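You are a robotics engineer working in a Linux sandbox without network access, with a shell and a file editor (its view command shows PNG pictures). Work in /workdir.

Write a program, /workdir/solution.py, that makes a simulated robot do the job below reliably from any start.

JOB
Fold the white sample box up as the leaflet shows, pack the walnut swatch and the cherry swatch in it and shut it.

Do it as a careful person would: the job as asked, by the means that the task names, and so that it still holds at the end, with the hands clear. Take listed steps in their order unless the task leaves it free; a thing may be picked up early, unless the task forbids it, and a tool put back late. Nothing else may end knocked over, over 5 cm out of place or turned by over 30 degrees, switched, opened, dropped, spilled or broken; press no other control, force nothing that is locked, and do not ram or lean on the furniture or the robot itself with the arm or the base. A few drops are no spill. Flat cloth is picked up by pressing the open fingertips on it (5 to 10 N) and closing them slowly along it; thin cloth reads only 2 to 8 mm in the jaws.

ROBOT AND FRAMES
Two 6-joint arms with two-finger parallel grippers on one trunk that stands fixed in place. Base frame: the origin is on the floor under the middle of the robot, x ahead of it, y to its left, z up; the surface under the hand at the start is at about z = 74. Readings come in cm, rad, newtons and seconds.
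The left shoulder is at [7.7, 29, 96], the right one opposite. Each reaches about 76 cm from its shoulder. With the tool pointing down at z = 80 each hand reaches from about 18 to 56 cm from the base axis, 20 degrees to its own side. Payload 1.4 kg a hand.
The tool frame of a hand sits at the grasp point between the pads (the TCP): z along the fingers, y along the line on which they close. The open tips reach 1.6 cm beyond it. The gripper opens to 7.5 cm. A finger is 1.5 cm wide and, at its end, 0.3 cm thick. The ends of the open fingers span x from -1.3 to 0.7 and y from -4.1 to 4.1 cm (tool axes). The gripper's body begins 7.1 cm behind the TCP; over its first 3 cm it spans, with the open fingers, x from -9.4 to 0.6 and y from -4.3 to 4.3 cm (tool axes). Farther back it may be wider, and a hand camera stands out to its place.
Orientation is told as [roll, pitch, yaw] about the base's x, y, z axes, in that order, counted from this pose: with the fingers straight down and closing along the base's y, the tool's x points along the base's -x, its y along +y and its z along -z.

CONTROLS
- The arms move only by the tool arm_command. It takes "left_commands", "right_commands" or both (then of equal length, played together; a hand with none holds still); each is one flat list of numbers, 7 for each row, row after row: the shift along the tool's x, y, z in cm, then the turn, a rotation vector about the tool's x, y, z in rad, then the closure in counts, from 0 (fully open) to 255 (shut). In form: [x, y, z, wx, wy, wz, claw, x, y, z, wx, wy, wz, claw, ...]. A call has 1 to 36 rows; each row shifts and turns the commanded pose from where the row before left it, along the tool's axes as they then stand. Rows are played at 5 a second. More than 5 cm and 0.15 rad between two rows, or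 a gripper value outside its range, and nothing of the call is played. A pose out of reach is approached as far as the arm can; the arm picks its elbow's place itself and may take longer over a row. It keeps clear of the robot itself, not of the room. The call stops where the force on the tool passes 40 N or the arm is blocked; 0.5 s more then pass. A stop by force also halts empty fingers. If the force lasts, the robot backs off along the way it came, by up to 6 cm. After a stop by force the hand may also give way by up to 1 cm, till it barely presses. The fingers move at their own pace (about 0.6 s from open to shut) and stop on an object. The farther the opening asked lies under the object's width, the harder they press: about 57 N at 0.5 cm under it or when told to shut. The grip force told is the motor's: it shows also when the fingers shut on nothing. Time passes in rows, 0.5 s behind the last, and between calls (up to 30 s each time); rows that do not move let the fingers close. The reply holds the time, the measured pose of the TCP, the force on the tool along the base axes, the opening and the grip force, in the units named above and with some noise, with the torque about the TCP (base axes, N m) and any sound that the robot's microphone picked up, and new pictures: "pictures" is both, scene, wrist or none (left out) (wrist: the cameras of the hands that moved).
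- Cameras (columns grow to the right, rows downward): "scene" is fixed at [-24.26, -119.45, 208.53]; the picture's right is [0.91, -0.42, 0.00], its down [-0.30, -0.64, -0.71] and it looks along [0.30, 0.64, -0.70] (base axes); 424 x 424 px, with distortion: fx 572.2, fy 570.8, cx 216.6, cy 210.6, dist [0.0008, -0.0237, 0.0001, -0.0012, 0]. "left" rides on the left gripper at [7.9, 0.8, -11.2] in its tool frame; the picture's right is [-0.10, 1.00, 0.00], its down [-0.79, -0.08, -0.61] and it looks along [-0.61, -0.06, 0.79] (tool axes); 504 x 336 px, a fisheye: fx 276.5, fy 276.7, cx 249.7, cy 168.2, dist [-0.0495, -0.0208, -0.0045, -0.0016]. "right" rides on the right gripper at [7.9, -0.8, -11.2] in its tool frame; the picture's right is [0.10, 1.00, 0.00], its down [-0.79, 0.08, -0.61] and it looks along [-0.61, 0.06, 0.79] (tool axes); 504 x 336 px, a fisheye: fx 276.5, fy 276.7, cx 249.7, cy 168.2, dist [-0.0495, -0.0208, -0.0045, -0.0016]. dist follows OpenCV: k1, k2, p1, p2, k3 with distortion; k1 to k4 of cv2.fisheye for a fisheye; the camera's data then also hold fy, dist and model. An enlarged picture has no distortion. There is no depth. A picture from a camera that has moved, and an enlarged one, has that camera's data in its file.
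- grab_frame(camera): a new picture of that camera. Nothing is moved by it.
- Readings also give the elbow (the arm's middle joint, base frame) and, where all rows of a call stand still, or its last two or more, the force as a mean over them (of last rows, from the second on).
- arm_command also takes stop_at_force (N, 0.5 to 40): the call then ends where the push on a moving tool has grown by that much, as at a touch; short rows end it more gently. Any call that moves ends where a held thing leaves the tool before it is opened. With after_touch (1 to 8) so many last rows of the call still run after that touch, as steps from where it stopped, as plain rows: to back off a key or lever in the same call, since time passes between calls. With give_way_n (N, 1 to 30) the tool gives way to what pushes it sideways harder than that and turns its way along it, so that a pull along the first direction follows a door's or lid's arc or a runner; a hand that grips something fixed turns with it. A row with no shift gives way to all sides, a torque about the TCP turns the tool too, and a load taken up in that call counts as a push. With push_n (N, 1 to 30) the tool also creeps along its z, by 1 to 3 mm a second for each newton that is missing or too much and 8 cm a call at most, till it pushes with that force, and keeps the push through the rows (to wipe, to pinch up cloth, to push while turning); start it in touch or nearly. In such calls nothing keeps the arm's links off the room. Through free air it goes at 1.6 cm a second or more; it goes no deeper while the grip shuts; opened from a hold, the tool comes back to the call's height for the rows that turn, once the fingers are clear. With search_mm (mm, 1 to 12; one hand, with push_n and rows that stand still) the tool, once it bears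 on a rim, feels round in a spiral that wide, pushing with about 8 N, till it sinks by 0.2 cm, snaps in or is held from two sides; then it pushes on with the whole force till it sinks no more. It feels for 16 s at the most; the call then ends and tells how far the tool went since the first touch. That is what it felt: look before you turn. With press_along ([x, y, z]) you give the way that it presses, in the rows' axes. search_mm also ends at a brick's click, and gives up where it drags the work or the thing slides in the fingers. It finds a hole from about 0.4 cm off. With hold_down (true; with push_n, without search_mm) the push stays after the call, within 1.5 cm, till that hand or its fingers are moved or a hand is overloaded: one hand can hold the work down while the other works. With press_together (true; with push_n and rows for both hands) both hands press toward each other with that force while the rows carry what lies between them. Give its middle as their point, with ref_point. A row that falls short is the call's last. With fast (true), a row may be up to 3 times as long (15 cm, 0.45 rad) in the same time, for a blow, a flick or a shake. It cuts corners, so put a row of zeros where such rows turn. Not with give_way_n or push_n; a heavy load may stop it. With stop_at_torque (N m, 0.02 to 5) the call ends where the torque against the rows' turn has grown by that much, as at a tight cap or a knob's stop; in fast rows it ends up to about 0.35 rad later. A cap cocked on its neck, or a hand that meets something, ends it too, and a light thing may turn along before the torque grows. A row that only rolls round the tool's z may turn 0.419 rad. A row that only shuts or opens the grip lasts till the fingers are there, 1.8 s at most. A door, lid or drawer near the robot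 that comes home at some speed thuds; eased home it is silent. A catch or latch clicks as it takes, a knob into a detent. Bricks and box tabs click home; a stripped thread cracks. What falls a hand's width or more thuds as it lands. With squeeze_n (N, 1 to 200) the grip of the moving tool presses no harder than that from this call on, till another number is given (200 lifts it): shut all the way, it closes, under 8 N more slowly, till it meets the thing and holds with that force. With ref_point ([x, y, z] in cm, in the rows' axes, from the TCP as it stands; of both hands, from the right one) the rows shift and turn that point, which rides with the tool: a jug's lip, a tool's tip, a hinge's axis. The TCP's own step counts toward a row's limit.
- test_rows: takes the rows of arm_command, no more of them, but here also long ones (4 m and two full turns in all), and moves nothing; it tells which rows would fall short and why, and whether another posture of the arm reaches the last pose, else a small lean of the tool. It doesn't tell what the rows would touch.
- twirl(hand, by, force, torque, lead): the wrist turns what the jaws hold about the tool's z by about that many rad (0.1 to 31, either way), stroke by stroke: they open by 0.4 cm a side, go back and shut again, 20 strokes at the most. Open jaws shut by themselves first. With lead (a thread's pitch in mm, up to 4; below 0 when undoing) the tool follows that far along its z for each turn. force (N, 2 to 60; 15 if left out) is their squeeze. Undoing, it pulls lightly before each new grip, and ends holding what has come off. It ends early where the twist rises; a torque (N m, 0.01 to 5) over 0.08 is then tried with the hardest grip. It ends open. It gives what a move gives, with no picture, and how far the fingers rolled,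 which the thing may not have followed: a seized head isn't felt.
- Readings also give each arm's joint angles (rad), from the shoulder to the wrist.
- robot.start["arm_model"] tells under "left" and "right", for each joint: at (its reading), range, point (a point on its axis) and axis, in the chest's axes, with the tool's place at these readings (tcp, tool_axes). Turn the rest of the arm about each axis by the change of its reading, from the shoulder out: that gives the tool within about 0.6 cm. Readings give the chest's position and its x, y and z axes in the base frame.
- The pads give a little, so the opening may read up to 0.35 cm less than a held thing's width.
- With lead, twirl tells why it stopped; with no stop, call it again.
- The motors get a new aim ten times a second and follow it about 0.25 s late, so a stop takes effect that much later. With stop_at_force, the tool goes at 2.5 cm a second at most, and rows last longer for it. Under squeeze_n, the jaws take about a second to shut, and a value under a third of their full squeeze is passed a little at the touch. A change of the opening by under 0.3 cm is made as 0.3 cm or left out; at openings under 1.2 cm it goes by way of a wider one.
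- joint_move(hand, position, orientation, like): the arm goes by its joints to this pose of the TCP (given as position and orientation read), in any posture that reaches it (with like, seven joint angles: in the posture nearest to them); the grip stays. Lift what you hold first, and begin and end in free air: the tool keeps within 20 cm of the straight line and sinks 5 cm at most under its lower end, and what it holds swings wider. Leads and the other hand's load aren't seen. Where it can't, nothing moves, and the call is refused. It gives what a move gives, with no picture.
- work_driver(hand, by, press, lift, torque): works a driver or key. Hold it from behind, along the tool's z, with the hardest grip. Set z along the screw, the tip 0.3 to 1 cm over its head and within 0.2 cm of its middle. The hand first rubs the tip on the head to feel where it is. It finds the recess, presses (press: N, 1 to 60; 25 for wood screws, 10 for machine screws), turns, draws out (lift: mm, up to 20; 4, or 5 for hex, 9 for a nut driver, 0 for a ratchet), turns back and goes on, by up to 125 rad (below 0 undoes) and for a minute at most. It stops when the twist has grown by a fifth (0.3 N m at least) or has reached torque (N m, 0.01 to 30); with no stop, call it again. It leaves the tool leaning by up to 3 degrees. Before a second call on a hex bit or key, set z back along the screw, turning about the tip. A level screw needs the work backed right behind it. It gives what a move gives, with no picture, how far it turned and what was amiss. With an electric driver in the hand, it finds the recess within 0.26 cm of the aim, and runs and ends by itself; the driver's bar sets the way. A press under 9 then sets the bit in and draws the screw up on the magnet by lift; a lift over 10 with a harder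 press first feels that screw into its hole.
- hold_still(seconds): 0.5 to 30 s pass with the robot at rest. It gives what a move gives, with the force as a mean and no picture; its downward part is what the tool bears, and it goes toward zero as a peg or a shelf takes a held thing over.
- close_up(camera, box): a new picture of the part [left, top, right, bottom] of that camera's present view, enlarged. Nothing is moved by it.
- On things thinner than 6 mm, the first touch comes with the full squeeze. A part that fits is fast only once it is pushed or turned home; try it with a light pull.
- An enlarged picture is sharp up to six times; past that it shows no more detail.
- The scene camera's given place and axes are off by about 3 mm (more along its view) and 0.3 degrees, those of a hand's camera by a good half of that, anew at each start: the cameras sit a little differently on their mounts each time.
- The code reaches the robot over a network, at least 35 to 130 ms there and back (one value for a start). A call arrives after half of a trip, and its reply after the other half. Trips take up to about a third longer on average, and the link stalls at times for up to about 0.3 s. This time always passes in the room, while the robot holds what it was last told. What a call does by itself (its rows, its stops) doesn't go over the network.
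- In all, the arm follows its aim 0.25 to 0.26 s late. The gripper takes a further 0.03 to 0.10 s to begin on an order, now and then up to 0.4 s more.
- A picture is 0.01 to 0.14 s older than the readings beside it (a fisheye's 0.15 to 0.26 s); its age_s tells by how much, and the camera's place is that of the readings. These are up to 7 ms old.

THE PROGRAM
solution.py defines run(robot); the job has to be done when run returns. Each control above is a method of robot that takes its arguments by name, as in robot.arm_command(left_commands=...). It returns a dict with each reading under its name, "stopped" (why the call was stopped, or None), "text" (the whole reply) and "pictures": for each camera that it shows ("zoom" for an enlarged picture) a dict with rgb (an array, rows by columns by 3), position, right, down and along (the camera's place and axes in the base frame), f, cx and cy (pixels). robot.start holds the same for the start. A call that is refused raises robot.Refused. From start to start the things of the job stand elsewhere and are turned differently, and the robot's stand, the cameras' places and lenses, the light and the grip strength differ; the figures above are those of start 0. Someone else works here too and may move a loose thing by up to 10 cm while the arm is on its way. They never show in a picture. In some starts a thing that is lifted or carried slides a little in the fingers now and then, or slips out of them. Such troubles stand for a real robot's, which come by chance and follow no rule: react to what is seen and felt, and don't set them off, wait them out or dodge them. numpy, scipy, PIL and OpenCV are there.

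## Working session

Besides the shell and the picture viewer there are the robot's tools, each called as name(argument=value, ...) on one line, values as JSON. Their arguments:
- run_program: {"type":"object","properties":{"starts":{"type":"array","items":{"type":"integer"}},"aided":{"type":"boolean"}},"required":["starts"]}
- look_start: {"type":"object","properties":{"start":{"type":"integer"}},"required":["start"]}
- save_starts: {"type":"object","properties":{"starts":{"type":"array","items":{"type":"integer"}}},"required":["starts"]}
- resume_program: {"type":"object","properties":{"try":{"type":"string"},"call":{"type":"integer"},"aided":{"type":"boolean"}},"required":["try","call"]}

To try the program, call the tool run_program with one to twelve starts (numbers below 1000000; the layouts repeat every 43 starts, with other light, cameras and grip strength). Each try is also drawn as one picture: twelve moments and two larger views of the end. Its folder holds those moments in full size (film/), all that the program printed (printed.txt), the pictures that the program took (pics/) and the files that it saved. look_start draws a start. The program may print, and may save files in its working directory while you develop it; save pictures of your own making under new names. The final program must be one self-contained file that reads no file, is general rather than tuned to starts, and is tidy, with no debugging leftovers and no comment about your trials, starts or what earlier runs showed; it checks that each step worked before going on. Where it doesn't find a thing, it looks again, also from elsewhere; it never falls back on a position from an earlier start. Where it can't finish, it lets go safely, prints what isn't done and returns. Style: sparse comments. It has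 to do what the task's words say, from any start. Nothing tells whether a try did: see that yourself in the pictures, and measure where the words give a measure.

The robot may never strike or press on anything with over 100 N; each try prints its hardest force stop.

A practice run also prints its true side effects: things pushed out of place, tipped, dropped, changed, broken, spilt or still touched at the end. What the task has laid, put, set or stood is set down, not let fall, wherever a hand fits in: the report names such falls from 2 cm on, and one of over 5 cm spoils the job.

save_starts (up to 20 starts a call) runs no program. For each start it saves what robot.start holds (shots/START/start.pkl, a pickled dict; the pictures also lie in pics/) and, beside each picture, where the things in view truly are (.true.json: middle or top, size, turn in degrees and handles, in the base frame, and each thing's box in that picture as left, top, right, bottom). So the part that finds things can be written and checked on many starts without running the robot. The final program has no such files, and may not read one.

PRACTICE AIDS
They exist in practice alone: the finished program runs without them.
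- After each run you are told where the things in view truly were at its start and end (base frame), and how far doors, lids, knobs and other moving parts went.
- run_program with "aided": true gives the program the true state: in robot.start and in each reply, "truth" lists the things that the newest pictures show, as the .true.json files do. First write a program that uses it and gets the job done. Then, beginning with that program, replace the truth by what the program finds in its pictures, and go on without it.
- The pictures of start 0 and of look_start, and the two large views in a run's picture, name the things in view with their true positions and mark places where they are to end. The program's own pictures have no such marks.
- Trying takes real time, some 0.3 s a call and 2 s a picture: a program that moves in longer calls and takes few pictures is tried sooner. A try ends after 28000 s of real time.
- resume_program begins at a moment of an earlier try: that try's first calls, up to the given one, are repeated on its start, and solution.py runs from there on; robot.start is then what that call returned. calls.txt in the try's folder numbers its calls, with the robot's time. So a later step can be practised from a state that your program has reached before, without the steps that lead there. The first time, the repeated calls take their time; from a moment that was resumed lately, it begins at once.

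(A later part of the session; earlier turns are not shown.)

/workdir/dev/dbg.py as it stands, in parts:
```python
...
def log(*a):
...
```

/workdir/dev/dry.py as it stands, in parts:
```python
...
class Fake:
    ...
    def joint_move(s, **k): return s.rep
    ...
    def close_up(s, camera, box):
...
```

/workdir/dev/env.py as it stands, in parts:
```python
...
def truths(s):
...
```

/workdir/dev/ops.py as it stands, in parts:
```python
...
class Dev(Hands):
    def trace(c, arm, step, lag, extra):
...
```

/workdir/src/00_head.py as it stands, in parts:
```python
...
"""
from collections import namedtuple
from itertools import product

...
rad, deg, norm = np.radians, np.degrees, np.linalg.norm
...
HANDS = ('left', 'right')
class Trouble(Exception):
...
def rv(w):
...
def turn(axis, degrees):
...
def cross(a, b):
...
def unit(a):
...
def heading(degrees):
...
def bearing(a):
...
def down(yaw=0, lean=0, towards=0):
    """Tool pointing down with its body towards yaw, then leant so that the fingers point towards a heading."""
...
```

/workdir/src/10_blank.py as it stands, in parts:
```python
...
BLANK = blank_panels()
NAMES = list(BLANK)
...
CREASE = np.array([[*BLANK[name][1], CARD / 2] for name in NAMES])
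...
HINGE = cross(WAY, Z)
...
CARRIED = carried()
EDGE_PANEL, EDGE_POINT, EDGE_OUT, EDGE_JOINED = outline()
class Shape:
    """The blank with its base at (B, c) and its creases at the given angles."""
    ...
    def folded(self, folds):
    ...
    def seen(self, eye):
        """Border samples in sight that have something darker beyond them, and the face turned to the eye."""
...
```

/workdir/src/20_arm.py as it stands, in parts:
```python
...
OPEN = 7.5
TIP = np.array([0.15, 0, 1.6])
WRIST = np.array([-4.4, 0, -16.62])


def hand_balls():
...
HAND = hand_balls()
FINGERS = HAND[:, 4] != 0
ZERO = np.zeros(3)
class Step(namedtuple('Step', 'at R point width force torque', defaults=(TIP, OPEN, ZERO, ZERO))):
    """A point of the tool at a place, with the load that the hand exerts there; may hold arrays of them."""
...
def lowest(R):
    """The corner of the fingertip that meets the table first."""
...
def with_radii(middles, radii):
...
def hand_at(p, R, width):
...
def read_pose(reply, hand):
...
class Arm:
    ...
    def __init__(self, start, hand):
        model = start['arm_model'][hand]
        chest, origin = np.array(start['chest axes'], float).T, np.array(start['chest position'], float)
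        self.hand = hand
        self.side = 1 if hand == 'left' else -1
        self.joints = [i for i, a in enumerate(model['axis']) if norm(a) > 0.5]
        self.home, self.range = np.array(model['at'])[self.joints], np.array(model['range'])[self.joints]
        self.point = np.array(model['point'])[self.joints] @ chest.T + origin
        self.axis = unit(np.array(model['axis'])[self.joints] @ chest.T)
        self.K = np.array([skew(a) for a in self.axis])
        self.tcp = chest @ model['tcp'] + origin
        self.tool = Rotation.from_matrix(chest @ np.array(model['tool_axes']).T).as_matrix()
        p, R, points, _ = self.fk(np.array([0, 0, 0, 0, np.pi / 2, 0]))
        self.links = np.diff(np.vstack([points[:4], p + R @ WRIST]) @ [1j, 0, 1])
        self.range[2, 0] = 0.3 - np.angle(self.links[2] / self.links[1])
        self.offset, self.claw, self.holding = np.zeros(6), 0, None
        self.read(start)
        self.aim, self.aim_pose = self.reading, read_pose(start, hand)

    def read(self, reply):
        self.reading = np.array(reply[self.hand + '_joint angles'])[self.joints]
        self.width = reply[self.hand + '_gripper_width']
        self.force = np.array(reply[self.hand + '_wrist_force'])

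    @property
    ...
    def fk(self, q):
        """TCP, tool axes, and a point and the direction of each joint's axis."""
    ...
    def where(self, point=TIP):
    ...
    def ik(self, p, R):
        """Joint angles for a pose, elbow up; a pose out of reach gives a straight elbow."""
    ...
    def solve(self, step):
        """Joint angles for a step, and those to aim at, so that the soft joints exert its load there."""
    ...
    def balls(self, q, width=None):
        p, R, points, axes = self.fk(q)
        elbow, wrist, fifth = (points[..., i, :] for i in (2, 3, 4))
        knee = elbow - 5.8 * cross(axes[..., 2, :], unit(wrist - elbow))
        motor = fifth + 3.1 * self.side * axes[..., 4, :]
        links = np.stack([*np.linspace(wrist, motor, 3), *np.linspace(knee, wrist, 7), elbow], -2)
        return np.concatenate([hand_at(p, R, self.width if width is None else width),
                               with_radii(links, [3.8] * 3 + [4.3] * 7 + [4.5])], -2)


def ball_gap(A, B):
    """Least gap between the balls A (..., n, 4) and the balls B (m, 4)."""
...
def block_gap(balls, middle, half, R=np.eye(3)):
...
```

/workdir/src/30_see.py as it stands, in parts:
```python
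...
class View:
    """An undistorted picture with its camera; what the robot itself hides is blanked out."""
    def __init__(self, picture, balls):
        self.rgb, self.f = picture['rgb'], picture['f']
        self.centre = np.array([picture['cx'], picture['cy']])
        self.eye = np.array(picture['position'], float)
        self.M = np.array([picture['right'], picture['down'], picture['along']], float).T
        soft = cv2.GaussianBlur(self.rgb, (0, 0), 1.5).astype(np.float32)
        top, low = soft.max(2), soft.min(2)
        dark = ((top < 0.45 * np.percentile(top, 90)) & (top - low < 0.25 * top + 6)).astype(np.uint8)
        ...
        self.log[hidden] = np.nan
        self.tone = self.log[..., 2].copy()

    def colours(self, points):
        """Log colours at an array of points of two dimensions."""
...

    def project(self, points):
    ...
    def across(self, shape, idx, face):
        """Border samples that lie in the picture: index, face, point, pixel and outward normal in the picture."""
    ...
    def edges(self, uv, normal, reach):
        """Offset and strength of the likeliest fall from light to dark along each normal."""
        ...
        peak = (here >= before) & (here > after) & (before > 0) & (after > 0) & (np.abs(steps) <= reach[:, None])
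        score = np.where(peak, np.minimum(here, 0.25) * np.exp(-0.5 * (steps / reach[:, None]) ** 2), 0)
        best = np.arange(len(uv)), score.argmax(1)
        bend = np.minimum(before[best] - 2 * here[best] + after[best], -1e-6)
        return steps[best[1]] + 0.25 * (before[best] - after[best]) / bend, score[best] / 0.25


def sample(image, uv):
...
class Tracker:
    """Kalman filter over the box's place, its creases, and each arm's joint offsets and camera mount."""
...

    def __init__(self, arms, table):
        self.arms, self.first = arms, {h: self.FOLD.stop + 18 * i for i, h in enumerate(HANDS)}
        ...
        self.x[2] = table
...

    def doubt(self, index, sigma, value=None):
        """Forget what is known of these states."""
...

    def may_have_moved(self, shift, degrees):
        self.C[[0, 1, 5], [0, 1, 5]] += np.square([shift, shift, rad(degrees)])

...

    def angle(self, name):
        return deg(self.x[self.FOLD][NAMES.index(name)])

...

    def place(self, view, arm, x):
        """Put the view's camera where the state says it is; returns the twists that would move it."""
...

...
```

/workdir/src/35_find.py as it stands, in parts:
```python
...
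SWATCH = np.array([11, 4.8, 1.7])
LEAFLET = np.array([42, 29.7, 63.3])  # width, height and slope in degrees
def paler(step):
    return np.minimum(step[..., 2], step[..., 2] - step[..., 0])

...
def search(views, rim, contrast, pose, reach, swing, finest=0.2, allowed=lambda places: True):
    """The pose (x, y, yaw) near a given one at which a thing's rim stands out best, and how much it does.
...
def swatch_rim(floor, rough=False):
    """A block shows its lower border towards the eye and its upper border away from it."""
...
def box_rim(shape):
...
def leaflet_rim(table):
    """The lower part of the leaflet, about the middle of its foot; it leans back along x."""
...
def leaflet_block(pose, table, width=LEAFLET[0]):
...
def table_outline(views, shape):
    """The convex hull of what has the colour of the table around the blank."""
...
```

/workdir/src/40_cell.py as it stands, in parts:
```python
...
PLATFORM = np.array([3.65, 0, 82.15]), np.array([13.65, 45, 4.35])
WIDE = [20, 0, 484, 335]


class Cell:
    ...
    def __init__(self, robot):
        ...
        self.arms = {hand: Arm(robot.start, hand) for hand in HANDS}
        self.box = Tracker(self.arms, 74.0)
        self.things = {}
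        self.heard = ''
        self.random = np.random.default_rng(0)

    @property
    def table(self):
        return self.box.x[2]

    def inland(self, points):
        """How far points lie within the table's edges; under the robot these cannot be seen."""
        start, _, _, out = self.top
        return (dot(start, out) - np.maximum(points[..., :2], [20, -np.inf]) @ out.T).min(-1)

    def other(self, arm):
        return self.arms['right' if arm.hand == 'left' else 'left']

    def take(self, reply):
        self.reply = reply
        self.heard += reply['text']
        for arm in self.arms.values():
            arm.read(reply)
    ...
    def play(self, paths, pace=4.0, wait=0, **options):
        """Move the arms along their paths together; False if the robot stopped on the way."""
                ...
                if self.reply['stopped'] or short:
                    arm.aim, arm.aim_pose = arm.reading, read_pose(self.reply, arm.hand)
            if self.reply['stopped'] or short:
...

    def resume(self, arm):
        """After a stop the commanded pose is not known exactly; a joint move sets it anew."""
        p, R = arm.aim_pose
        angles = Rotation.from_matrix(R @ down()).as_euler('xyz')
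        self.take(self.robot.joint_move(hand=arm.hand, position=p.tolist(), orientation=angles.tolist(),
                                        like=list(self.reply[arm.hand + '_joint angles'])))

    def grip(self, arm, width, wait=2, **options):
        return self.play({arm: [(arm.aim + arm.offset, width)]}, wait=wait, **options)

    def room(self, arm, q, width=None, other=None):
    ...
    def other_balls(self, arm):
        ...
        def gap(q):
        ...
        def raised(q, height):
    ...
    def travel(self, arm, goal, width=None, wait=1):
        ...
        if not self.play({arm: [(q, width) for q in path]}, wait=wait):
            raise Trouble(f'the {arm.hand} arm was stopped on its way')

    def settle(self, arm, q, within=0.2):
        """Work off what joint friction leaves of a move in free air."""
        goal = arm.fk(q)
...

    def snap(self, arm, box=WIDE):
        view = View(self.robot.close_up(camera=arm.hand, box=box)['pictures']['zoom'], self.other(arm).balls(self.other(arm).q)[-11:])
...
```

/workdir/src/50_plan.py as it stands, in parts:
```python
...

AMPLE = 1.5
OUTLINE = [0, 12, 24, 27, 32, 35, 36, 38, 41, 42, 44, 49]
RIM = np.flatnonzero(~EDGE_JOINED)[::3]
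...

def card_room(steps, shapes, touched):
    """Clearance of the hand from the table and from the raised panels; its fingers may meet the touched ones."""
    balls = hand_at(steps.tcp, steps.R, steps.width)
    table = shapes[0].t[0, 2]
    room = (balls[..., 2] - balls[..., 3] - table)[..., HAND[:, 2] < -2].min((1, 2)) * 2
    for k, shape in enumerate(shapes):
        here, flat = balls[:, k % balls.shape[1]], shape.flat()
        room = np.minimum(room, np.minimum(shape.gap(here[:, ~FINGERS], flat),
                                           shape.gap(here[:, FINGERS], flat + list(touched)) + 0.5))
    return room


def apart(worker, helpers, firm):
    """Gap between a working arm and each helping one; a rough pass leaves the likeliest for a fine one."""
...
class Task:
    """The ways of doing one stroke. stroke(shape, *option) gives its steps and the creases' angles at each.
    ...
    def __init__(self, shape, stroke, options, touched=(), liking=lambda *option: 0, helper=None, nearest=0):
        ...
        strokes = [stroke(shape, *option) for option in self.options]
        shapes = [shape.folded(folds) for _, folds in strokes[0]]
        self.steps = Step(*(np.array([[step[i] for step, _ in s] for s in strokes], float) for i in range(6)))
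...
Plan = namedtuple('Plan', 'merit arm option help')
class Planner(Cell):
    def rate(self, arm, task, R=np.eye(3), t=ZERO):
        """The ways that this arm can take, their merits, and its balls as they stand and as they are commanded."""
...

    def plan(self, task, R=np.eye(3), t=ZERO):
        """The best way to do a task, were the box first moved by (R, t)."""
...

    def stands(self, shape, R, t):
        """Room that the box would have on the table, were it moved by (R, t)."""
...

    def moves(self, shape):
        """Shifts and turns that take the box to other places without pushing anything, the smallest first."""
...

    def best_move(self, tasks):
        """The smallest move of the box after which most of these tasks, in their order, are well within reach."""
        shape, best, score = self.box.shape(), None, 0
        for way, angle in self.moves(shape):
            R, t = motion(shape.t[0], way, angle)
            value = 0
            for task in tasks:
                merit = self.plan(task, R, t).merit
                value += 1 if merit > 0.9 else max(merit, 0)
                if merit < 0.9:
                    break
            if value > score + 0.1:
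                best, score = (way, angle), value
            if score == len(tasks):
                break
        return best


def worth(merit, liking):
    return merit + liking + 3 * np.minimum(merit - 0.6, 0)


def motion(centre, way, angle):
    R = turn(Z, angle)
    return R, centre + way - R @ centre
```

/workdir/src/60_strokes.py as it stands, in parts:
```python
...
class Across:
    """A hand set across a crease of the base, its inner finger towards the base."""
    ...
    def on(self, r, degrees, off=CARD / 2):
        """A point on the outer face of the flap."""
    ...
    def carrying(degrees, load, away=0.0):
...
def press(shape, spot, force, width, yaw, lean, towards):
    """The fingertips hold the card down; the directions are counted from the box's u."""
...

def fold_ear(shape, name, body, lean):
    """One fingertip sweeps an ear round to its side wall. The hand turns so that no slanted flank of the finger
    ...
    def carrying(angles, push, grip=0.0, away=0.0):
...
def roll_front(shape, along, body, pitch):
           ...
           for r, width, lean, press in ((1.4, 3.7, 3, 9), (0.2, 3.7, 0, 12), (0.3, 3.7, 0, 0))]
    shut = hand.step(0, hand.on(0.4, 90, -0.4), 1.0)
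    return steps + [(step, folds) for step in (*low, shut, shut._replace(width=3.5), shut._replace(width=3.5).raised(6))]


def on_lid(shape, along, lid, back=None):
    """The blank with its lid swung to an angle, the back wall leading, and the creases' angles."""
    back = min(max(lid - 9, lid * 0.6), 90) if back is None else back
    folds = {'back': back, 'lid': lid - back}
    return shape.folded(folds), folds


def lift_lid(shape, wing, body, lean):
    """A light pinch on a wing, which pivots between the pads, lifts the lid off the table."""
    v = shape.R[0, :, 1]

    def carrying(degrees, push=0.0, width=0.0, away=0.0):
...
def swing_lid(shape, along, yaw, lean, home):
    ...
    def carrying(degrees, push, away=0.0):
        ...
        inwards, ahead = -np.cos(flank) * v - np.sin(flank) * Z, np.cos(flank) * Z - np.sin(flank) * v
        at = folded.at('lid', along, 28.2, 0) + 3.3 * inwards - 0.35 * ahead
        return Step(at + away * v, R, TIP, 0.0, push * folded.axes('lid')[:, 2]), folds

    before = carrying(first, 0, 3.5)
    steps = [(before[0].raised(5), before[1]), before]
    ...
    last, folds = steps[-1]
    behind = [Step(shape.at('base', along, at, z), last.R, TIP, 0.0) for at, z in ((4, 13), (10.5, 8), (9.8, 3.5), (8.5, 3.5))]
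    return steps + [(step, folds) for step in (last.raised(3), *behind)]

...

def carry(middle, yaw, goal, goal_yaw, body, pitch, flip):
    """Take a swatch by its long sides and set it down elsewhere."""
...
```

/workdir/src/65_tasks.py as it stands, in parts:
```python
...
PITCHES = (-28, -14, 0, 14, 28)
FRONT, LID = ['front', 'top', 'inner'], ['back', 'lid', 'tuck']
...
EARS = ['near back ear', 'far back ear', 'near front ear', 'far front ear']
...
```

View /workdir/view/o.png

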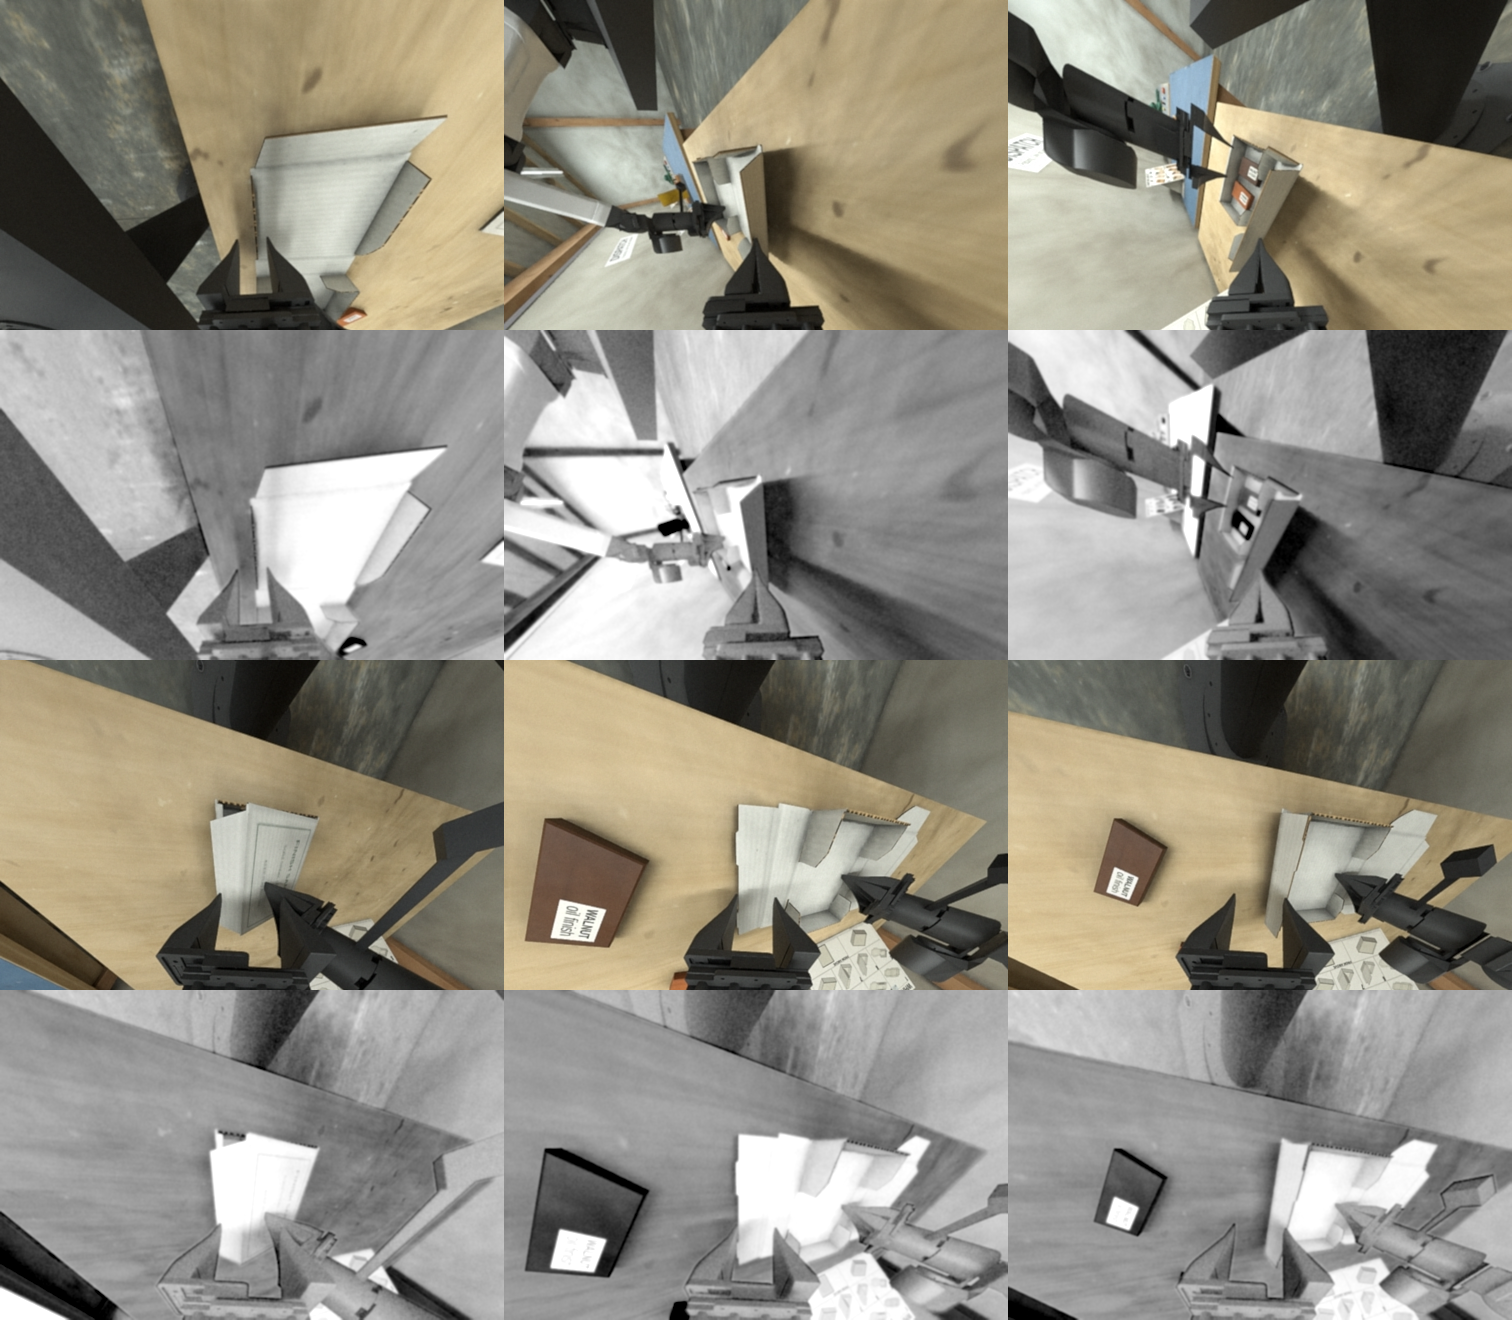

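```bash
cd /workdir; python3 - <<'E'
import re
def sub(path, old, new, n=1):
    s=open(path).read(); assert old in s, (path, old[:60]); open(path,'w').write(s.replace(old,new) if n==0 else s.replace(old,new,n))
def between(path, a, b, new):
    s=open(path).read(); i=s.index(a); j=s.index(b,i) if b else len(s); open(path,'w').write(s[:i]+new+s[j:])
P='src/30_see.py'
sub(P,"self.tone = self.log[..., 2].copy()","self.tone = self.log[..., 2] - 0.75 * self.log[..., 0]")
between(P,"    def __init__(self, arms, table):","    def doubt",'''    def __init__(self, table):
        self.x = np.zeros(self.FOLD.stop + 36)
        self.x[2] = table
        arm = np.r_[rad([1, 1, 1, 1.5, 1.5, 2]), np.zeros(6), [0.15] * 3, rad([0.2] * 3)]
        self.C = np.diag(np.r_[2, 2, 0.2, 0, 0, 0.1, np.zeros(len(NAMES)), arm, arm] ** 2)

    def own(self, arm):
        """The states of an arm: joint offsets, their part that holds for one picture only, and the camera mount."""
        return self.FOLD.stop + 18 * HANDS.index(arm.hand) + np.arange(18)

''')
between(P,"    def may_have_moved","    def angle(self",'''    @property
    def pose(self):
        return np.array([*self.x[:2], deg(self.x[5])])

    def put(self, pose, shift, degrees):
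        self.doubt([0, 1, 5], [shift, shift, rad(degrees)], [*pose[:2], rad(pose[2])])

    def may_have_moved(self, shift, degrees):
        self.C[[0, 1, 5], [0, 1, 5]] += np.square([shift, shift, rad(degrees)])

    def expect(self, folds, sigma):
        for name, degrees in folds.items():
            self.doubt(self.FOLD.start + NAMES.index(name), rad(sigma), rad(degrees))

''')
between(P,"    def place(self",None,'''    def place(self, view, x):
        """Put the view's camera where the state says it is; returns the twists that would move it."""
        own = x[self.own(view.arm)]
        p, R, points, axes = view.arm.fk(view.q + own[:6] + own[6:12])
        view.eye, view.M = p + R @ (view.mount[0] + own[12:15]), R @ rv(own[15:]) @ view.mount[1]
        joints = np.column_stack([axes, cross(points, axes)])
        return np.vstack([joints, joints, np.column_stack([np.zeros((3, 3)), R.T]),
                          np.column_stack([R.T, cross(view.eye, R.T)])])

    def jacobian(self, view, x, shape, idx, P, normal):
        twists = np.zeros((len(x), 6))
        twists[self.own(view.arm)] = -self.place(view, x)
        twists[self.SHIFT, 3:] = np.eye(3)
        twists[self.TURN] = np.column_stack([np.eye(3), cross(x[:3], np.eye(3))])
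        hinges = np.einsum('nij,nj->ni', shape.R, HINGE)
        twists[self.FOLD] = np.column_stack([hinges, cross(np.einsum('nij,nj->ni', shape.R, CREASE) + shape.t, hinges)])
        slope = view.slope(P, normal)
        J = np.column_stack([cross(P, slope), slope]) @ twists.T
        J[:, self.FOLD] *= CARRIED[:, EDGE_PANEL[idx]].T
        return J, norm(slope, axis=1)

    def fitted(self, view, folds={}, sigma=6, pose=None):
        """A copy that has started from a guess and matched the blank's borders to a hand's picture.

        Its found and missed count the border samples in sight that the picture does and does not bear out.
        """
        new = deepcopy(self)
        new.doubt(self.own(view.arm)[6:12], rad(0.25), 0)
        new.expect(folds, sigma)
        if pose is not None:
            new.put(pose, 0.7, 2)
        new.found = new.missed = 0
        x, C = new.x.copy(), new.C
        for share in (1, 0.7, 0.45, 0.25, 0.12, 0.05, 0, 0):
            shape = self.shape(x)
            self.place(view, x)
            idx, face, P, uv, normal = view.across(shape, *shape.seen(view.eye))
            if len(idx) < 10:
                return new
            J, scale = self.jacobian(view, x, shape, idx, P, normal)
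            noise = np.hypot(0.4, 0.05 * scale)
            wide = np.sqrt(np.sum(J @ (share ** 2 * new.C + C * (share < 0.3)) * J, 1))
            reach = np.minimum(2.5 * wide + 4 * noise, 45)
            offset, strength = view.edges(uv, normal, reach)
            rest, spread = offset, np.maximum(reach / 4, noise)
            for _ in range(4):
                weight = (strength > 0.25) / (8 * spread ** 2 + 8 * rest ** 2)
                A = J.T @ (weight[:, None] * J)
                C = new.C @ np.linalg.inv(np.eye(len(x)) + A @ new.C)
                step = new.x - x + C @ (J.T @ (weight * offset) + A @ (x - new.x))
                rest = offset - J @ step
            x = x + step
        new.x, new.C = x, (C + C.T) / 2
        shown = np.isfinite(sample(view.tone, uv[None])[0])
        new.matched = idx[shown], ((strength > 0.25) & (np.abs(rest) < 2.5 * noise))[shown]
        new.found, new.missed = new.matched[1].sum(), (~new.matched[1]).sum()
        return new


''')
sub(P,"np.minimum(here, 0.25) * np.exp","np.minimum(here, 0.2) * np.exp"); sub(P,"score[best] / 0.25","score[best] / 0.2")
sub('src/00_head.py',"from collections import namedtuple\n","from collections import Counter, namedtuple\nfrom copy import deepcopy\n")
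sub('src/35_find.py',"return np.minimum(step[..., 2], step[..., 2] - step[..., 0])","return np.minimum(step[..., 2] + 0.15, step[..., 2] - step[..., 0])")

P='src/20_arm.py'
sub(P,"self.offset, self.claw, self.holding = np.zeros(6), 0, None","self.offset, self.claw, self.holding, self.load, self.adrift = np.zeros(6), 0, None, np.zeros((0, 4)), False")
sub(P,"        self.force = np.array(reply[self.hand + '_wrist_force'])\n","        self.force = np.array(reply[self.hand + '_wrist_force'])\n")
sub(P,'''        return np.concatenate([hand_at(p, R, self.width if width is None else width),
                               with_radii(links, [3.8] * 3 + [4.3] * 7 + [4.5])], -2)''','''        load = self.load[:, :3] @ np.swapaxes(R, -1, -2) + p[..., None, :]
        return np.concatenate([hand_at(p, R, self.width if width is None else width),
                               with_radii(links, LINKS), with_radii(load, self.load[:, 3])], -2)''')
sub(P,"WRIST = np.array([-4.4, 0, -16.62])\n","WRIST = np.array([-4.4, 0, -16.62])\nLINKS = [3.8] * 3 + [4.3] * 7 + [4.5]  # radii of the balls from the wrist to the elbow\n")

P='src/40_cell.py'
sub(P,"self.box = Tracker(self.arms, 74.0)","self.box = Tracker(TABLE)")
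sub(P,"WIDE = [20, 0, 484, 335]\n","TABLE = 74.0\n")
sub(P,"        self.things = {}\n","        self.things, self.top = {}, None\n")
sub(P,"arm.aim, arm.aim_pose = arm.reading, read_pose(self.reply, arm.hand)","arm.aim, arm.aim_pose, arm.adrift = arm.reading, read_pose(self.reply, arm.hand), True")
between(P,"    def resume(self","    def grip",'''    def resume(self, arm):
        """After a stop the commanded pose is not known exactly; a joint move in free air sets it anew."""
        p, R = arm.aim_pose
        angles = Rotation.from_matrix(R @ down()).as_euler('xyz')
        with suppress(self.robot.Refused):
            self.take(self.robot.joint_move(hand=arm.hand, position=p.tolist(), orientation=angles.tolist(),
                                            like=list(self.reply[arm.hand + '_joint angles'])))
            arm.adrift = False

''')
sub('src/00_head.py',"from copy import","from contextlib import suppress\nfrom copy import")
sub(P,'''            raise Trouble(f'the {arm.hand} arm was stopped on its way')
''','''            raise Trouble(f'the {arm.hand} arm was stopped on its way')
        if arm.adrift:
            self.resume(arm)
''')
between(P,"    def snap(self",None,'''    def snap(self, arm):
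        other = self.other(arm)
        picture = self.robot.close_up(camera=arm.hand, box=[20, 0, 484, 335])['pictures']['zoom']
        view = View(picture, other.balls(other.q)[len(HAND):])
        p, R = read_pose(self.reply, arm.hand)
        view.arm, view.q, view.mount = arm, arm.q - arm.offset, (R.T @ (view.eye - p), R.T @ view.M)
        self.box.place(view, self.box.x)
        return view

    def adopt(self, box):
        self.box = box
        for arm in self.arms.values():
            own = box.x[box.own(arm)]
            arm.offset = own[:6] + own[6:12]


''')
sub(P,'''        self.heard += reply['text']
''','''        self.clicks += sum(line.count('click') for line in reply['text'].splitlines() if line.startswith('heard'))
''')
sub(P,"self.heard = ''","self.clicks = 0")

P='src/50_plan.py'
between(P,"def card_room","def apart",'''def card_room(steps, shapes, touched):
    """Clearance of the hand from the table and from the raised panels; its fingers may meet the touched ones."""
    balls = hand_at(steps.tcp, steps.R, steps.width)
    room = (balls[..., 2] - balls[..., 3] - shapes[0].t[0, 2])[..., HAND[:, 2] < -2].min((1, 2)) * 2
    for k, shape in shapes.items():
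        here, flat = balls[:, k % balls.shape[1]], shape.flat()
        room = np.minimum(room, np.minimum(shape.gap(here[:, ~FINGERS], flat),
                                           shape.gap(here[:, FINGERS], flat + list(touched)) + 0.5))
    return room


''')
sub(P,"shapes = [shape.folded(folds) for _, folds in strokes[0]]","shapes = {k: shape.folded(folds) for k, (_, folds) in enumerate(strokes[0]) if folds is not None}")
between(P,"    def plan(self","    def stands",'''    def plan(self, task, R=np.eye(3), t=ZERO, enough=np.inf):
        """The best way to do a task, were the box first moved by (R, t)."""
        best, score, helper = Plan(-1, None, None, None), -np.inf, task.helper
        for arm in self.arms.values():
            good, merit, balls = self.rate(arm, task, R, t)
            if helper and merit.max(initial=0) > 0:
                ways, firm, bodies = self.rate(self.other(arm), helper, R, t)
                if not len(ways):
                    continue
            for i in np.argsort(-worth(merit, task.liking[good]))[:16]:
                value, liking, option = merit[i], task.liking[good[i]], None
                if value > 0 and worth(value, liking) > score and helper:
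                    both = np.minimum(firm, apart(balls[:, i], bodies[:, :, helper.nearest], firm))
                    j = np.argmax(worth(both, helper.liking[ways]))
                    value, option = min(value, both[j]), helper.options[ways[j]]
                if value > 0 and worth(value, liking) > score:
                    best, score = Plan(value, arm, task.options[good[i]], option), worth(value, liking)
                if best.merit > enough:
                    return best
        return best

''')
between(P,"    def moves(self","def worth",'''    def best_move(self, tasks):
        """A small shift and turn of the box after which many of these tasks, in their order, are well within reach."""
        shape, (*_, yaw), best, score = self.box.shape(), self.box.pose, None, -np.inf
        centre, least = shape.t[0], min(self.stands(shape, np.eye(3), ZERO) - 0.3, 0.8)
        turns = (np.arange(-45, 91, 15) - yaw + 180) % 360 - 180 if 'lid' in shape.flat() else [0]
        moves = [(np.array([x, y, centre[2]]) - centre, angle)
                 for x, y, angle in product(np.arange(25, 50, 2.), np.arange(-22, 23, 4.), turns)]
        for cost, way, angle in sorted(((norm(w) / 25 + abs(a) / 50, w, a) for w, a in moves), key=lambda m: m[0]):
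            if len(tasks) - cost < score:
                break
            if all(self.stands(shape, *motion(centre, f * way, f * angle)) > room
                   for f, room in ((1, 1.5), (0.75, least), (0.5, least), (0.25, least))):
                value = 0
                for task in tasks:
                    merit = self.plan(task, *motion(centre, way, angle), enough=GOOD).merit
                    if merit < FAIR:
                        value -= 9 * (value == 0)
                        break
                    value += min(1, 1 + 1.5 * (merit - GOOD))
                if value - cost > max(score, -8):
                    best, score = (way, angle), value - cost
        return best


''')
sub(P,"AMPLE = 1.5\n","FAIR, GOOD, AMPLE = 0.3, 0.9, 1.5  # merits of a plan, about its least clearance\n")

P='src/60_strokes.py'
sub(P,'''def fold_ear(''','''def drag(shape, way, angle, spot, force, width, yaw, pitch):
    """The fingertips press on the card and take it along."""
    first, centre = press(shape, spot, force, width, yaw, pitch, yaw)[0][0], shape.t[0]
    steps = [first.moved(*motion(centre, f * way, f * angle))
             for f in np.linspace(0, 1, 2 + int(max(norm(way) / 4, abs(angle) / 10)))]
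    return [(first, {})] + [(step._replace(force=step.force + 0.4 * force * unit(step.at - before.at)), None)
                            for before, step in zip(steps, steps[1:])]


def gaze(shape, target, distance, yaw, lean):
    """The hand's camera looks at a point, past the fingers."""
    return [(Step(target, down(yaw, lean, yaw), np.array([6, 0, distance - 11.2])), {})]


def fold_ear(''')
between(P,"    shut = hand.step(0, hand.on(0.4","def on_lid",'''    shut = hand.step(0, hand.on(0.4, 90, -0.4), 1.0)
    return steps + [(step, folds) for step in (*low, shut, shut._replace(width=3.5), shut._replace(width=3.5).raised(6))]


def lock_front(shape, along, body, pitch):
    """A light pinch works the tabs down into their slots, and a push on the wall's top drives them home."""
    hand = Across(shape, 'front', along, body, pitch)
    pinch = [hand.step(0, hand.on(r, 90, -0.4), width, 0, -push * Z)
             for r, width, push in ((7, 3.5, 0), (1.3, 3.5, 0), (1.3, 1, 0), (1.3, 1, 14), (1.3, 3.5, 0), (7, 3.5, 0))]
    drive = [hand.step(0, hand.on(r, 90, -0.55), 0.0, 0, -push * Z)
             for r, push in ((6.5, 0), (5.65, 0), (4.95, 5), (4.95, 12), (4.95, 20), (4.95, 28), (4.95, 0), (8.5, 0))]
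    return [(step, {}) for step in pinch + drive]


''')
between(P,"        at = folded.at('lid', along, 28.2, 0) + 3.3","    before = carrying(first, 0, 3.5)",'''        deep = np.interp(degrees, [105, 150], [3.3, 7.5])
        at = folded.at('lid', along, 28.2, 0) + deep * inwards - 0.35 * ahead
        return Step(at + away * v, R, TIP, 0.0, push * 12 / (15.3 - deep) * folded.axes('lid')[:, 2]), folds

''')
sub(P,"((4, 13), (10.5, 8), (9.8, 3.5), (8.5, 3.5))","((6, 11), (10.5, 8), (9.8, 3.5), (8.5, 3.5))")
sub(P,"(last.raised(3), *behind)","(last.raised(2), *behind)")
between(P,"def carry(",None,'''def press_lid(shape, along, body, pitch):
    """Shut fingers press the lid down till it lies flush."""
    hand = Across(shape, 'front', along, body, pitch)
    first = min(shape.angle('back') + shape.angle('lid') - 90, 88)

    def top(lid, push=0.0, height=0.0):
        folds = {'back': 90, 'lid': lid}
        return hand.step(0, shape.folded(folds).at('lid', along, 26.3, 0) + height * Z, 0.0, -14, -push * Z), folds

    steps = [top(first, 0, 3), top(first, 0, 0.8)]
    steps += [top(first + f * (90 - first), push) for f, push in ((0.3, 3), (0.6, 3.5), (0.9, 4), (1, 5), (1, 7), (1, 10))]
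    return steps + [top(90), top(90, 0, 5)]


def grasp(shape, pose, floor, above, opening, body, lean, towards):
    """The hand comes down on a swatch, with a finger beside each of its long sides."""
    R = down(pose[2] + body, lean, pose[2] + body + towards)
    at = np.array([*pose[:2], floor + 0.35]) + 0.9 * R[:, 2] * [1, 1, 0] + opening / 2 * abs(R[2, 1]) * Z
    return [(Step(at + height * Z, R, lowest(R), opening), {}) for height in (above, 2.2, 0)]


''')
E
cat > src/70_hands.py <<'E'
# Carrying strokes out

class Hands(Planner):

    def go(self, arm, steps, **options):
        if not self.play({arm: [(arm.solve(step)[1], step.width) for step in steps]}, **options):
            raise Trouble(f'the {arm.hand} arm was stopped')

    def go_shut(self, arm, steps, **options):
        """The fingers squeeze what they hold, whatever the steps' openings."""
        self.go(arm, [step._replace(width=0.0) for step in steps], **options)

    def near(self, arm, step, within=0.2):
        self.go(arm, [step], wait=1)
        self.settle(arm, arm.solve(step)[0], within)

    def reach(self, arm, step, wait=1):
        """Bring a hand to a step through free air; the other hand makes way if it has to."""
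        q, other = arm.solve(step)[0], self.other(arm)
        if not other.holding and ball_gap(arm.balls(q, step.width), self.other_balls(arm)) < 3:
            self.park(other)
        self.travel(arm, q, None if len(arm.load) else step.width, wait)

    def park(self, arm):
        q = arm.ik(np.array([29, 42 * arm.side, 91.0]), down(0))
        if norm(q - arm.q) > 0.1:
            self.travel(arm, q, wait=0)

    def hold(self, arm, step):
        self.reach(arm, step.raised(2), wait=0)
        self.near(arm, step.raised(0.7), 0.4)
        arm.holding = step
        self.go(arm, [step.raised(0), step], pace=2)

    def let_go(self, *arms):
        paths = {}
        for arm in arms:
            if arm.holding:
                step, arm.holding = arm.holding._replace(at=arm.where(arm.holding.point)), None
                paths[arm] = [(arm.solve(step.raised(height))[0], None) for height in (0, 0, 2.5)]
        if paths:
            self.play(paths, pace=3)

    def withdraw(self):
        """Let go of everything where it is, setting a carried thing down first, and lift both hands."""
        for arm in sorted(self.arms.values(), key=lambda arm: -arm.where()[2]):
            here = Step(arm.where(), arm.fk(arm.q)[1], TIP, min(arm.width + 1, OPEN))
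            if len(arm.load) and arm.width > 1:
                here = here._replace(at=np.array([*here.at[:2], self.table + 0.3]))
                self.play({arm: [(arm.solve(here)[0], None)]}, pace=1.5, wait=1)
                here = here._replace(at=arm.where())
            arm.holding, arm.load = None, arm.load[:0]
            self.play({arm: [(arm.solve(here)[0], None), (arm.solve(here)[0], here.width)]}, wait=2, squeeze_n=200)
            if here.at[2] < self.table + 9:
                self.play({arm: [(arm.solve(here.raised(self.table + 10 - here.at[2]))[0], None)]}, pace=2, wait=1)
            if arm.adrift:
                self.resume(arm)

    def follow(self, strokes, gain=0.7, pace=2.5):
        """Take steps one by one, adding to their loads what the last ones turned out to lack."""
        extra = {arm: 0 for arm in strokes}
        for steps in zip(*strokes.values()):
            paths = {arm: [(arm.solve(step)[1] + extra[arm], step.width)] for arm, step in zip(strokes, steps)}
            if not self.play(paths, pace=pace):
                raise Trouble('an arm was stopped')
            for arm, step in zip(strokes, steps):
                lag = step.at - arm.where(step.point)
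                self.trace(arm, step, lag)  # DEV
                if step.force[2] < -6 and lag[2] < 0.5:
                    step = step._replace(at=step.at - lag[2] * Z)
                extra[arm] = 0.7 * extra[arm] + gain * (arm.solve(step)[0] - arm.q)
                strain = norm(arm.fk(arm.q + extra[arm])[0] - arm.fk(arm.q)[0])
                extra[arm] *= 4 / max(strain, 4)

    def draggers(self, way, angle):
        """For each hand that is needed, the steps that shift the box, and turn it if two hands can."""
        shape = self.box.shape()
        spots = [(name, u, v) for name, v in (('base', -4), ('base', 0), ('base', 4), ('front', -10.5), ('inner', -15.5),
                                              ('lid', 16), ('lid', 23)) for u in (-5, 0, 5) if name in shape.flat()]

        def ways(share, turned, force, width):
            task = Task(shape, drag, product([share * way], [turned], spots, [force], [width], range(-120, 121, 30),
                                             (-14, 0, 14, 28, 40)))
            for arm in self.arms.values():
                good, merit, balls = self.rate(arm, task)
                merit = np.where(merit > 0.2, merit - 0.3 * (1 + task.steps.R[good, 0, 2, 2]), -1)
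                yield [(merit[i], arm, task.way(shape, task.options[good[i]]), balls[1, i])
                       for i in np.argsort(-merit)[:150] if merit[i] > 0]

        for share in (1, 0.6, 0.3) if abs(angle) > 4 else ():
            left, right = ways(share, share * angle, 8, 0.0)
            pairs = [(min(a[0], b[0], 1) + min(span, 30) / 20, a, b) for a, b in product(left, right)
                     if (span := norm(a[2][0].at - b[2][0].at)) > 16]
            for _, a, b in sorted(pairs, key=lambda pair: -pair[0])[:600]:
                if min(map(ball_gap, a[3], b[3])) > 1.5:
                    return {a[1]: a[2], b[1]: b[2]}
        for share in (1, 0.6, 0.3):
            singles = sum(ways(share, 0, 9, 5.0), [])
            if singles:
                _, arm, steps, _ = max(singles, key=lambda way: way[0] - 0.03 * norm(way[2][0].at - shape.at('base', 0, 5)))
                return {arm: steps}
        raise Trouble('the box is out of reach')

    def slide(self, way, angle):
        """Drag the box; returns a hand that is above it."""
        self.let_go(*self.arms.values())
        strokes, centre = self.draggers(way, angle), self.box.shape().t[0]
        for arm, steps in strokes.items():
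            if len(strokes) == 1:
                self.park(self.other(arm))
            self.hold(arm, steps[0])
        self.box.may_have_moved(1.0, 4)
        try:
            self.follow({arm: steps[1:] for arm, steps in strokes.items()}, pace=1)
        finally:
            before = np.array([steps[0].at for steps in strokes.values()])
            after = np.array([arm.where(steps[0].point) for arm, steps in strokes.items()])
            angle = (bearing(after[-1] - after[0]) - bearing(before[-1] - before[0]) + 180) % 360 - 180
            self.box.x[:2] = (after.mean(0) + turn(Z, angle) @ (centre - before.mean(0)))[:2]
            self.box.x[5] += rad(angle)
        self.let_go(*strokes)
        return arm


E
cat > src/75_eyes.py <<'E'
# Looking

class Swatch:
    def __init__(self, pose, floor, shade):
        self.pose, self.floor, self.shade, self.packed = pose, floor, shade, False

    @property
    def block(self):
        return np.array([*self.pose[:2], self.floor + SWATCH[2] / 2]), SWATCH / 2, turn(Z, self.pose[2])


def evidence(box):
    return box.found - box.missed


def sound(box):
    return box.found > 40 and box.found > 1.3 * box.missed


class Eyes(Hands):

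    def look(self, arm, *guesses, sigma=6, reach=13, swing=30):
        """Fit the box to a new picture from each guess of its creases, and seek it if it is not where it was."""
        self.view = view = self.snap(arm)
        guesses = guesses or [{}]
        box = max((self.box.fitted(view, folds, sigma) for folds in guesses), key=evidence)
        if box.found < 2.5 * box.missed and reach:
            self.box.place(view, self.box.x)
            pose, _ = search([view], box_rim(self.box.shape().folded(guesses[0])), paler, self.box.pose, reach, swing, 0.4)
            moved = max((self.box.fitted(view, folds, sigma, pose) for folds in guesses), key=evidence)
            box = moved if sound(moved) and evidence(moved) > max(evidence(box), 0) + 30 else box
        self.trace_look(view, box, guesses, sigma)  # DEV
        if sound(box):
            self.adopt(box)
        self.box.place(view, self.box.x)
        return sound(box)

    def gazes(self, target, distance=27, hands=HANDS):
        """Bring a camera to one place after the other from which it sees a point; yields its arm."""
        shape, tried = self.box.shape(), []
        ways = product([target], (distance, distance - 5, distance + 5), range(-120, 121, 30), (0, 15, 30, 45))
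        task = Task(shape, gaze, ways)
        for _ in range(3):
            choices = []
            for arm in (self.arms[hand] for hand in hands):
                good, merit, _ = self.rate(arm, task)
                for i in good[merit > GOOD]:
                    step, = task.way(shape, task.options[i])
                    eye = step.tcp + step.R @ [7.9, 0, -11.2]
                    cost = norm(arm.solve(step)[0] - arm.q) + abs(task.options[i][1] - distance) / 10
                    cost += task.options[i][3] / 40 + sum(max(0, 3 - norm(eye - before) / 5) for before in tried)
                    choices.append((cost, arm, step, eye))
            if choices:
                _, arm, step, eye = min(choices, key=lambda choice: choice[0])
                tried.append(eye)
                self.let_go(*self.arms.values())
                self.park(self.other(arm))
                self.reach(arm, step, wait=2)
                yield arm

    def inspect(self, *guesses, arm=None, sigma=6):
        """Find out where the box is and how its creases stand: from where a hand is, else from better places."""
        names = list(guesses[0]) if guesses else []
        self.box.expect(guesses[0] if guesses else {}, sigma)
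        self.box.may_have_moved(0.4, 1.5)
        if arm and self.look(arm, *guesses, sigma=sigma, reach=0):
            if not names or self.box.spread(names[0]) < 2:
                return
        name = names[0] if names else 'base'
        middle = self.box.shape().at(name, *np.mean(BLANK[name][3][0], 0))
        for arm in self.gazes((middle + self.box.shape().t[0]) / 2):
            if self.look(arm, *guesses, sigma=sigma):
                return
        raise Trouble('the box cannot be made out')

    def survey(self):
        """Find the blank, the leaflet, the table's edges and the swatches."""
        self.things['leaflet'] = leaflet_block([45, 0, 0], TABLE, 200)
        self.box.put([38, 10, 0], 20, 90)
        views = []
        for x, y, z, yaw, lean in ((30, 26, 104, -12, 38), (35, 14, 96, 70, 8), (33, 22, 97, 20, 25)):
            for arm in sorted(self.arms.values(), key=lambda arm: -arm.side * arm.where()[1]):
                if y < 20:
                    self.park(self.other(arm))
                R = down(arm.side * yaw, lean, arm.side * yaw)
                self.reach(arm, Step(np.array([x, arm.side * y, z]), R, ZERO), wait=2)
                views.append(self.snap(arm))
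            fits = []
            for view in (view for view in views if view.arm.hand == 'left'):
                pose, _ = search([view], box_rim(self.box.shape()), paler, self.box.pose, 28, 180, 0.4)
                fits.append(self.box.fitted(view, pose=pose))
            if len(views) > 2 and max(map(evidence, fits)) > 120:
                break
        else:
            raise Trouble('the blank was not found')
        self.box.put(max(fits, key=evidence).pose, 2, 5)
        for view in views * 2:
            if sound(box := self.box.fitted(view)):
                self.adopt(box)
        for view in views:
            self.box.place(view, self.box.x * ~np.isin(np.arange(len(self.box.x)), self.box.own(view.arm)[6:12]))
        shape = self.box.shape()
        self.top = table_outline(views, shape)
        pose, merit = search(views, leaflet_rim(self.table), paler, np.array([60, 15, 0]), 30, 45, 0.4,
                             lambda places: shape.gap(with_radii(places[:, None] + self.table * Z, 0)) > 2)
        self.things['leaflet'] = leaflet_block(pose, self.table, LEAFLET[0] if merit > 0.3 else 200)
        self.trace_survey(views, pose, merit)  # DEV
        self.find_swatches(views)

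    def spot(self, view, pose, reach, floor):
        """The likeliest swatch near a pose in a view, apart from the known ones; None if there is none."""
        def allowed(places):
            apart = [block_gap(with_radii(places[:, None] + s.block[0] * Z, 0), *s.block) > 2 for s in self.swatches]
            return np.all([self.inland(places) > 1, places[:, 0] > 16, *apart], 0)

        for swatch in self.swatches:
            view.blank_out(*swatch.block)
        pose, _ = search([view], swatch_rim(floor, True), redder, pose, reach, 90, 0.4, allowed)
        pose, merit = search([view], swatch_rim(floor), redder, pose, 1.5, 12, 0.1)
        self.trace_spot(view, pose, merit)  # DEV
        if merit > 0.62:
            points, out = swatch_rim(floor)(view, pose)
            inside = (points - 0.5 * out) @ turn(Z, pose[2]).T + [*pose[:2], 0]
            return Swatch(pose, floor, np.nanmedian(view.colours(inside[None]) @ [1, 0, -1]))

    def note(self, swatch):
        self.swatches.append(swatch)
        self.things[swatch] = swatch.block

    def forget(self, swatch):
        self.swatches.remove(swatch)
        del self.things[swatch]

    def find_swatches(self, views=(), first=()):
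        """Look till both swatches are known."""
        def more():
            yield from sorted(views, key=lambda view: view.arm.side)
            for x, y in (*first, (52, -16), (30, -20), (48, 5), (45, -35), (28, 5), (40, 30), (62, -10), (25, -35)):
                arm = next(self.gazes(np.array([x, y, self.table]), 30), None)
                if arm:
                    self.look(arm)
                    yield self.view

        for view in more():
            while len(self.swatches) < 2 and (swatch := self.spot(view, np.array([42, -5, 0]), 40, self.table)):
                self.note(swatch)
            if len(self.swatches) == 2:
                return
        raise Trouble('a swatch was not found')


E
python3 - <<'E'
def sub(path, old, new):
    s=open(path).read(); assert old in s, (path, old[:60]); open(path,'w').write(s.replace(old,new,1))
sub('/workdir/src/30_see.py','''    def colours(self''','''    def blank_out(self, middle, half, R):
        corners, depth = self.project(middle + (np.array(list(product((-1, 1), repeat=3))) * (half + 0.4)) @ R.T)
        if depth.min() > 2:
            cv2.fillConvexPoly(self.log, cv2.convexHull(corners.astype(np.int32)), [np.nan] * 3)

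    def colours(self''')
sub('/workdir/src/40_cell.py',"self.things, self.top = {}, None","self.things, self.swatches, self.top, self.view = {}, [], None, None")
E
```

```text
(no output)
```

```bash
cd /workdir; python3 - <<'E'
def sub(path, old, new):
    s=open(path).read(); assert old in s, (path, old[:60]); open(path,'w').write(s.replace(old,new,1))
def between(path, a, b, new):
    s=open(path).read(); i=s.index(a); j=s.index(b,i) if b else len(s); open(path,'w').write(s[:i]+new+s[j:])
between('src/60_strokes.py','def grasp(',None,'''def grasp(pose, floor, above, opening, body, along, lean, towards):
    """The hand comes down on a swatch, with a finger beside each of its long sides."""
    R = down(pose[2] + body, lean, pose[2] + body + towards)
    at = np.array([*pose[:2], floor + 0.35 + opening / 2 * abs(R[2, 1])]) + along * heading(pose[2] + body)
    return [Step(at + 0.9 * R[:, 2] * [1, 1, 0] + height * Z, R, lowest(R), opening) for height in (above, 2.2, 0)]


def carry(shape, swatch, goal, body, flip, along, lean):
    steps = grasp(swatch.pose, swatch.floor, 6.5, 7.2, body, along, *lean) + grasp(*goal, 5.8, flip, along, *lean)
    return [(step, {}) for step in steps]


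''')
s=open('src/65_tasks.py').read()
s+='''def locking(shape):
    return Task(shape, lock_front, product((-2.2, 0, 2.2), (1, -1), PITCHES), FRONT + EARS[2:],
                lambda along, body, pitch: -abs(pitch - 10) / 40 - abs(along) / 10)


def closing(shape):
    return Task(shape, press_lid, product((-3, 0, 3), (1, -1), PITCHES), FRONT + LID,
                lambda along, body, pitch: -abs(pitch) / 40 - abs(along) / 10)


def carrying(shape, swatch, goals):
    """Goals are (pose, height of the floor, height of the approach), the best first."""
    leans = [(0, 0), *product((12, 24, 36), [0]), (12, 180), (24, 180), *product((10,), (-90, 90)),
             *product((18,), (-135, -45, 45, 135))]

    def liking(swatch, goal, body, flip, along, lean):
        rank = [goal is other for other in goals].index(True)
        return -lean[0] / 40 - abs(lean[0] * np.sin(rad(lean[1]))) / 15 - abs(along) / 5 - rank / 20
    return Task(shape, carry, product([swatch], goals, (0, 180), (0, 180), (0, -2.5, 2.5), leans), liking=liking)


'''
open('src/65_tasks.py','w').write(s)
E
cat > dev/f4.py <<'E'
exec(open('dev/env.py').read())
G=pickle.load(open('dev/geo.pkl','rb'))
class R0: start=pickle.load(open('shots/11/start.pkl','rb'))
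c=Planner(R0)
for s in range(40):
    T=truths(s); b=T['white sample box']; S=Shape(turn(Z,b['yaw']),np.array([*b['centre'][:2],74]),np.zeros(len(NAMES)))
    sw=[Swatch(np.array([*T[n]['centre'][:2],T[n]['yaw']]),74,0) for n in ('walnut swatch','cherry swatch')]; out=''
    for a,o in (sw,sw[::-1]):
        c.things={'leaflet':leaflet_block(G[s]['leaflet'],74),o:o.block}
        p=c.plan(carrying(S,a,[(np.array([x,-34,0]),74,4) for x in (32,46) if norm(o.pose[:2]-[x,-34])>12] or [(np.array([40,-10,0]),74,4)]))
        if p.merit<0.9 or (p.option[5][1]%180) or p.option[4]: out+='  %s m%.1f %s %s'%(a.pose,p.merit,p.arm and p.arm.hand[0],p.option and p.option[2:])
    if out: print(s,out)
E
time python3 - < dev/f4.py
```

```text
0   [ 20.2 -18.3 130. ] m0.3 r (180, 0, 2.5, (18, -135))
1   [ 22.5 -15.4 -48. ] m1.5 r (0, 0, 2.5, (24, 180))
5   [ 24.6 -10.4  90. ] m1.1 r (0, 0, 0, (10, 90))
7   [ 57.4 -14.9 -67. ] m1.5 r (0, 0, 0, (10, 90))
8   [ 59.9 -26.9 103. ] m1.5 r (0, 0, 0, (10, -90))
14   [ 21.5 -15.6 142. ] m1.3 r (180, 0, 2.5, (18, -135))
15   [  59.5  -16.1 -135. ] m0.0 r (180, 0, 2.5, (36, 0))
16   [  24.   -32.3 -159. ] m1.2 r (180, 0, 2.5, (12, 180))
20   [  66.3   -7.  -146. ] m0.5 r (180, 0, -2.5, (36, 0))
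22   [ 23.  -27.2  59. ] m1.3 r (0, 0, 2.5, (24, 180))
27   [  22.4   -9.9 -105. ] m0.6 r (180, 0, 2.5, (18, 135))
28   [ 51.7  -3.8 -17. ] m1.3 r (0, 0, -2.5, (24, 0))
29   [ 20.8 -15.3 103. ] m-1.0 None None
33   [ 23.  -21.7 -92. ] m0.2 r (180, 0, 0, (18, 45))
36   [ 20.7 -32.6  53. ] m-1.0 None None
38   [ 23.8  -9.5 -25. ] m1.2 r (0, 0, 2.5, (12, 180))
real	0m8.956s
user	0m7.147s
sys	0m0.453s
```

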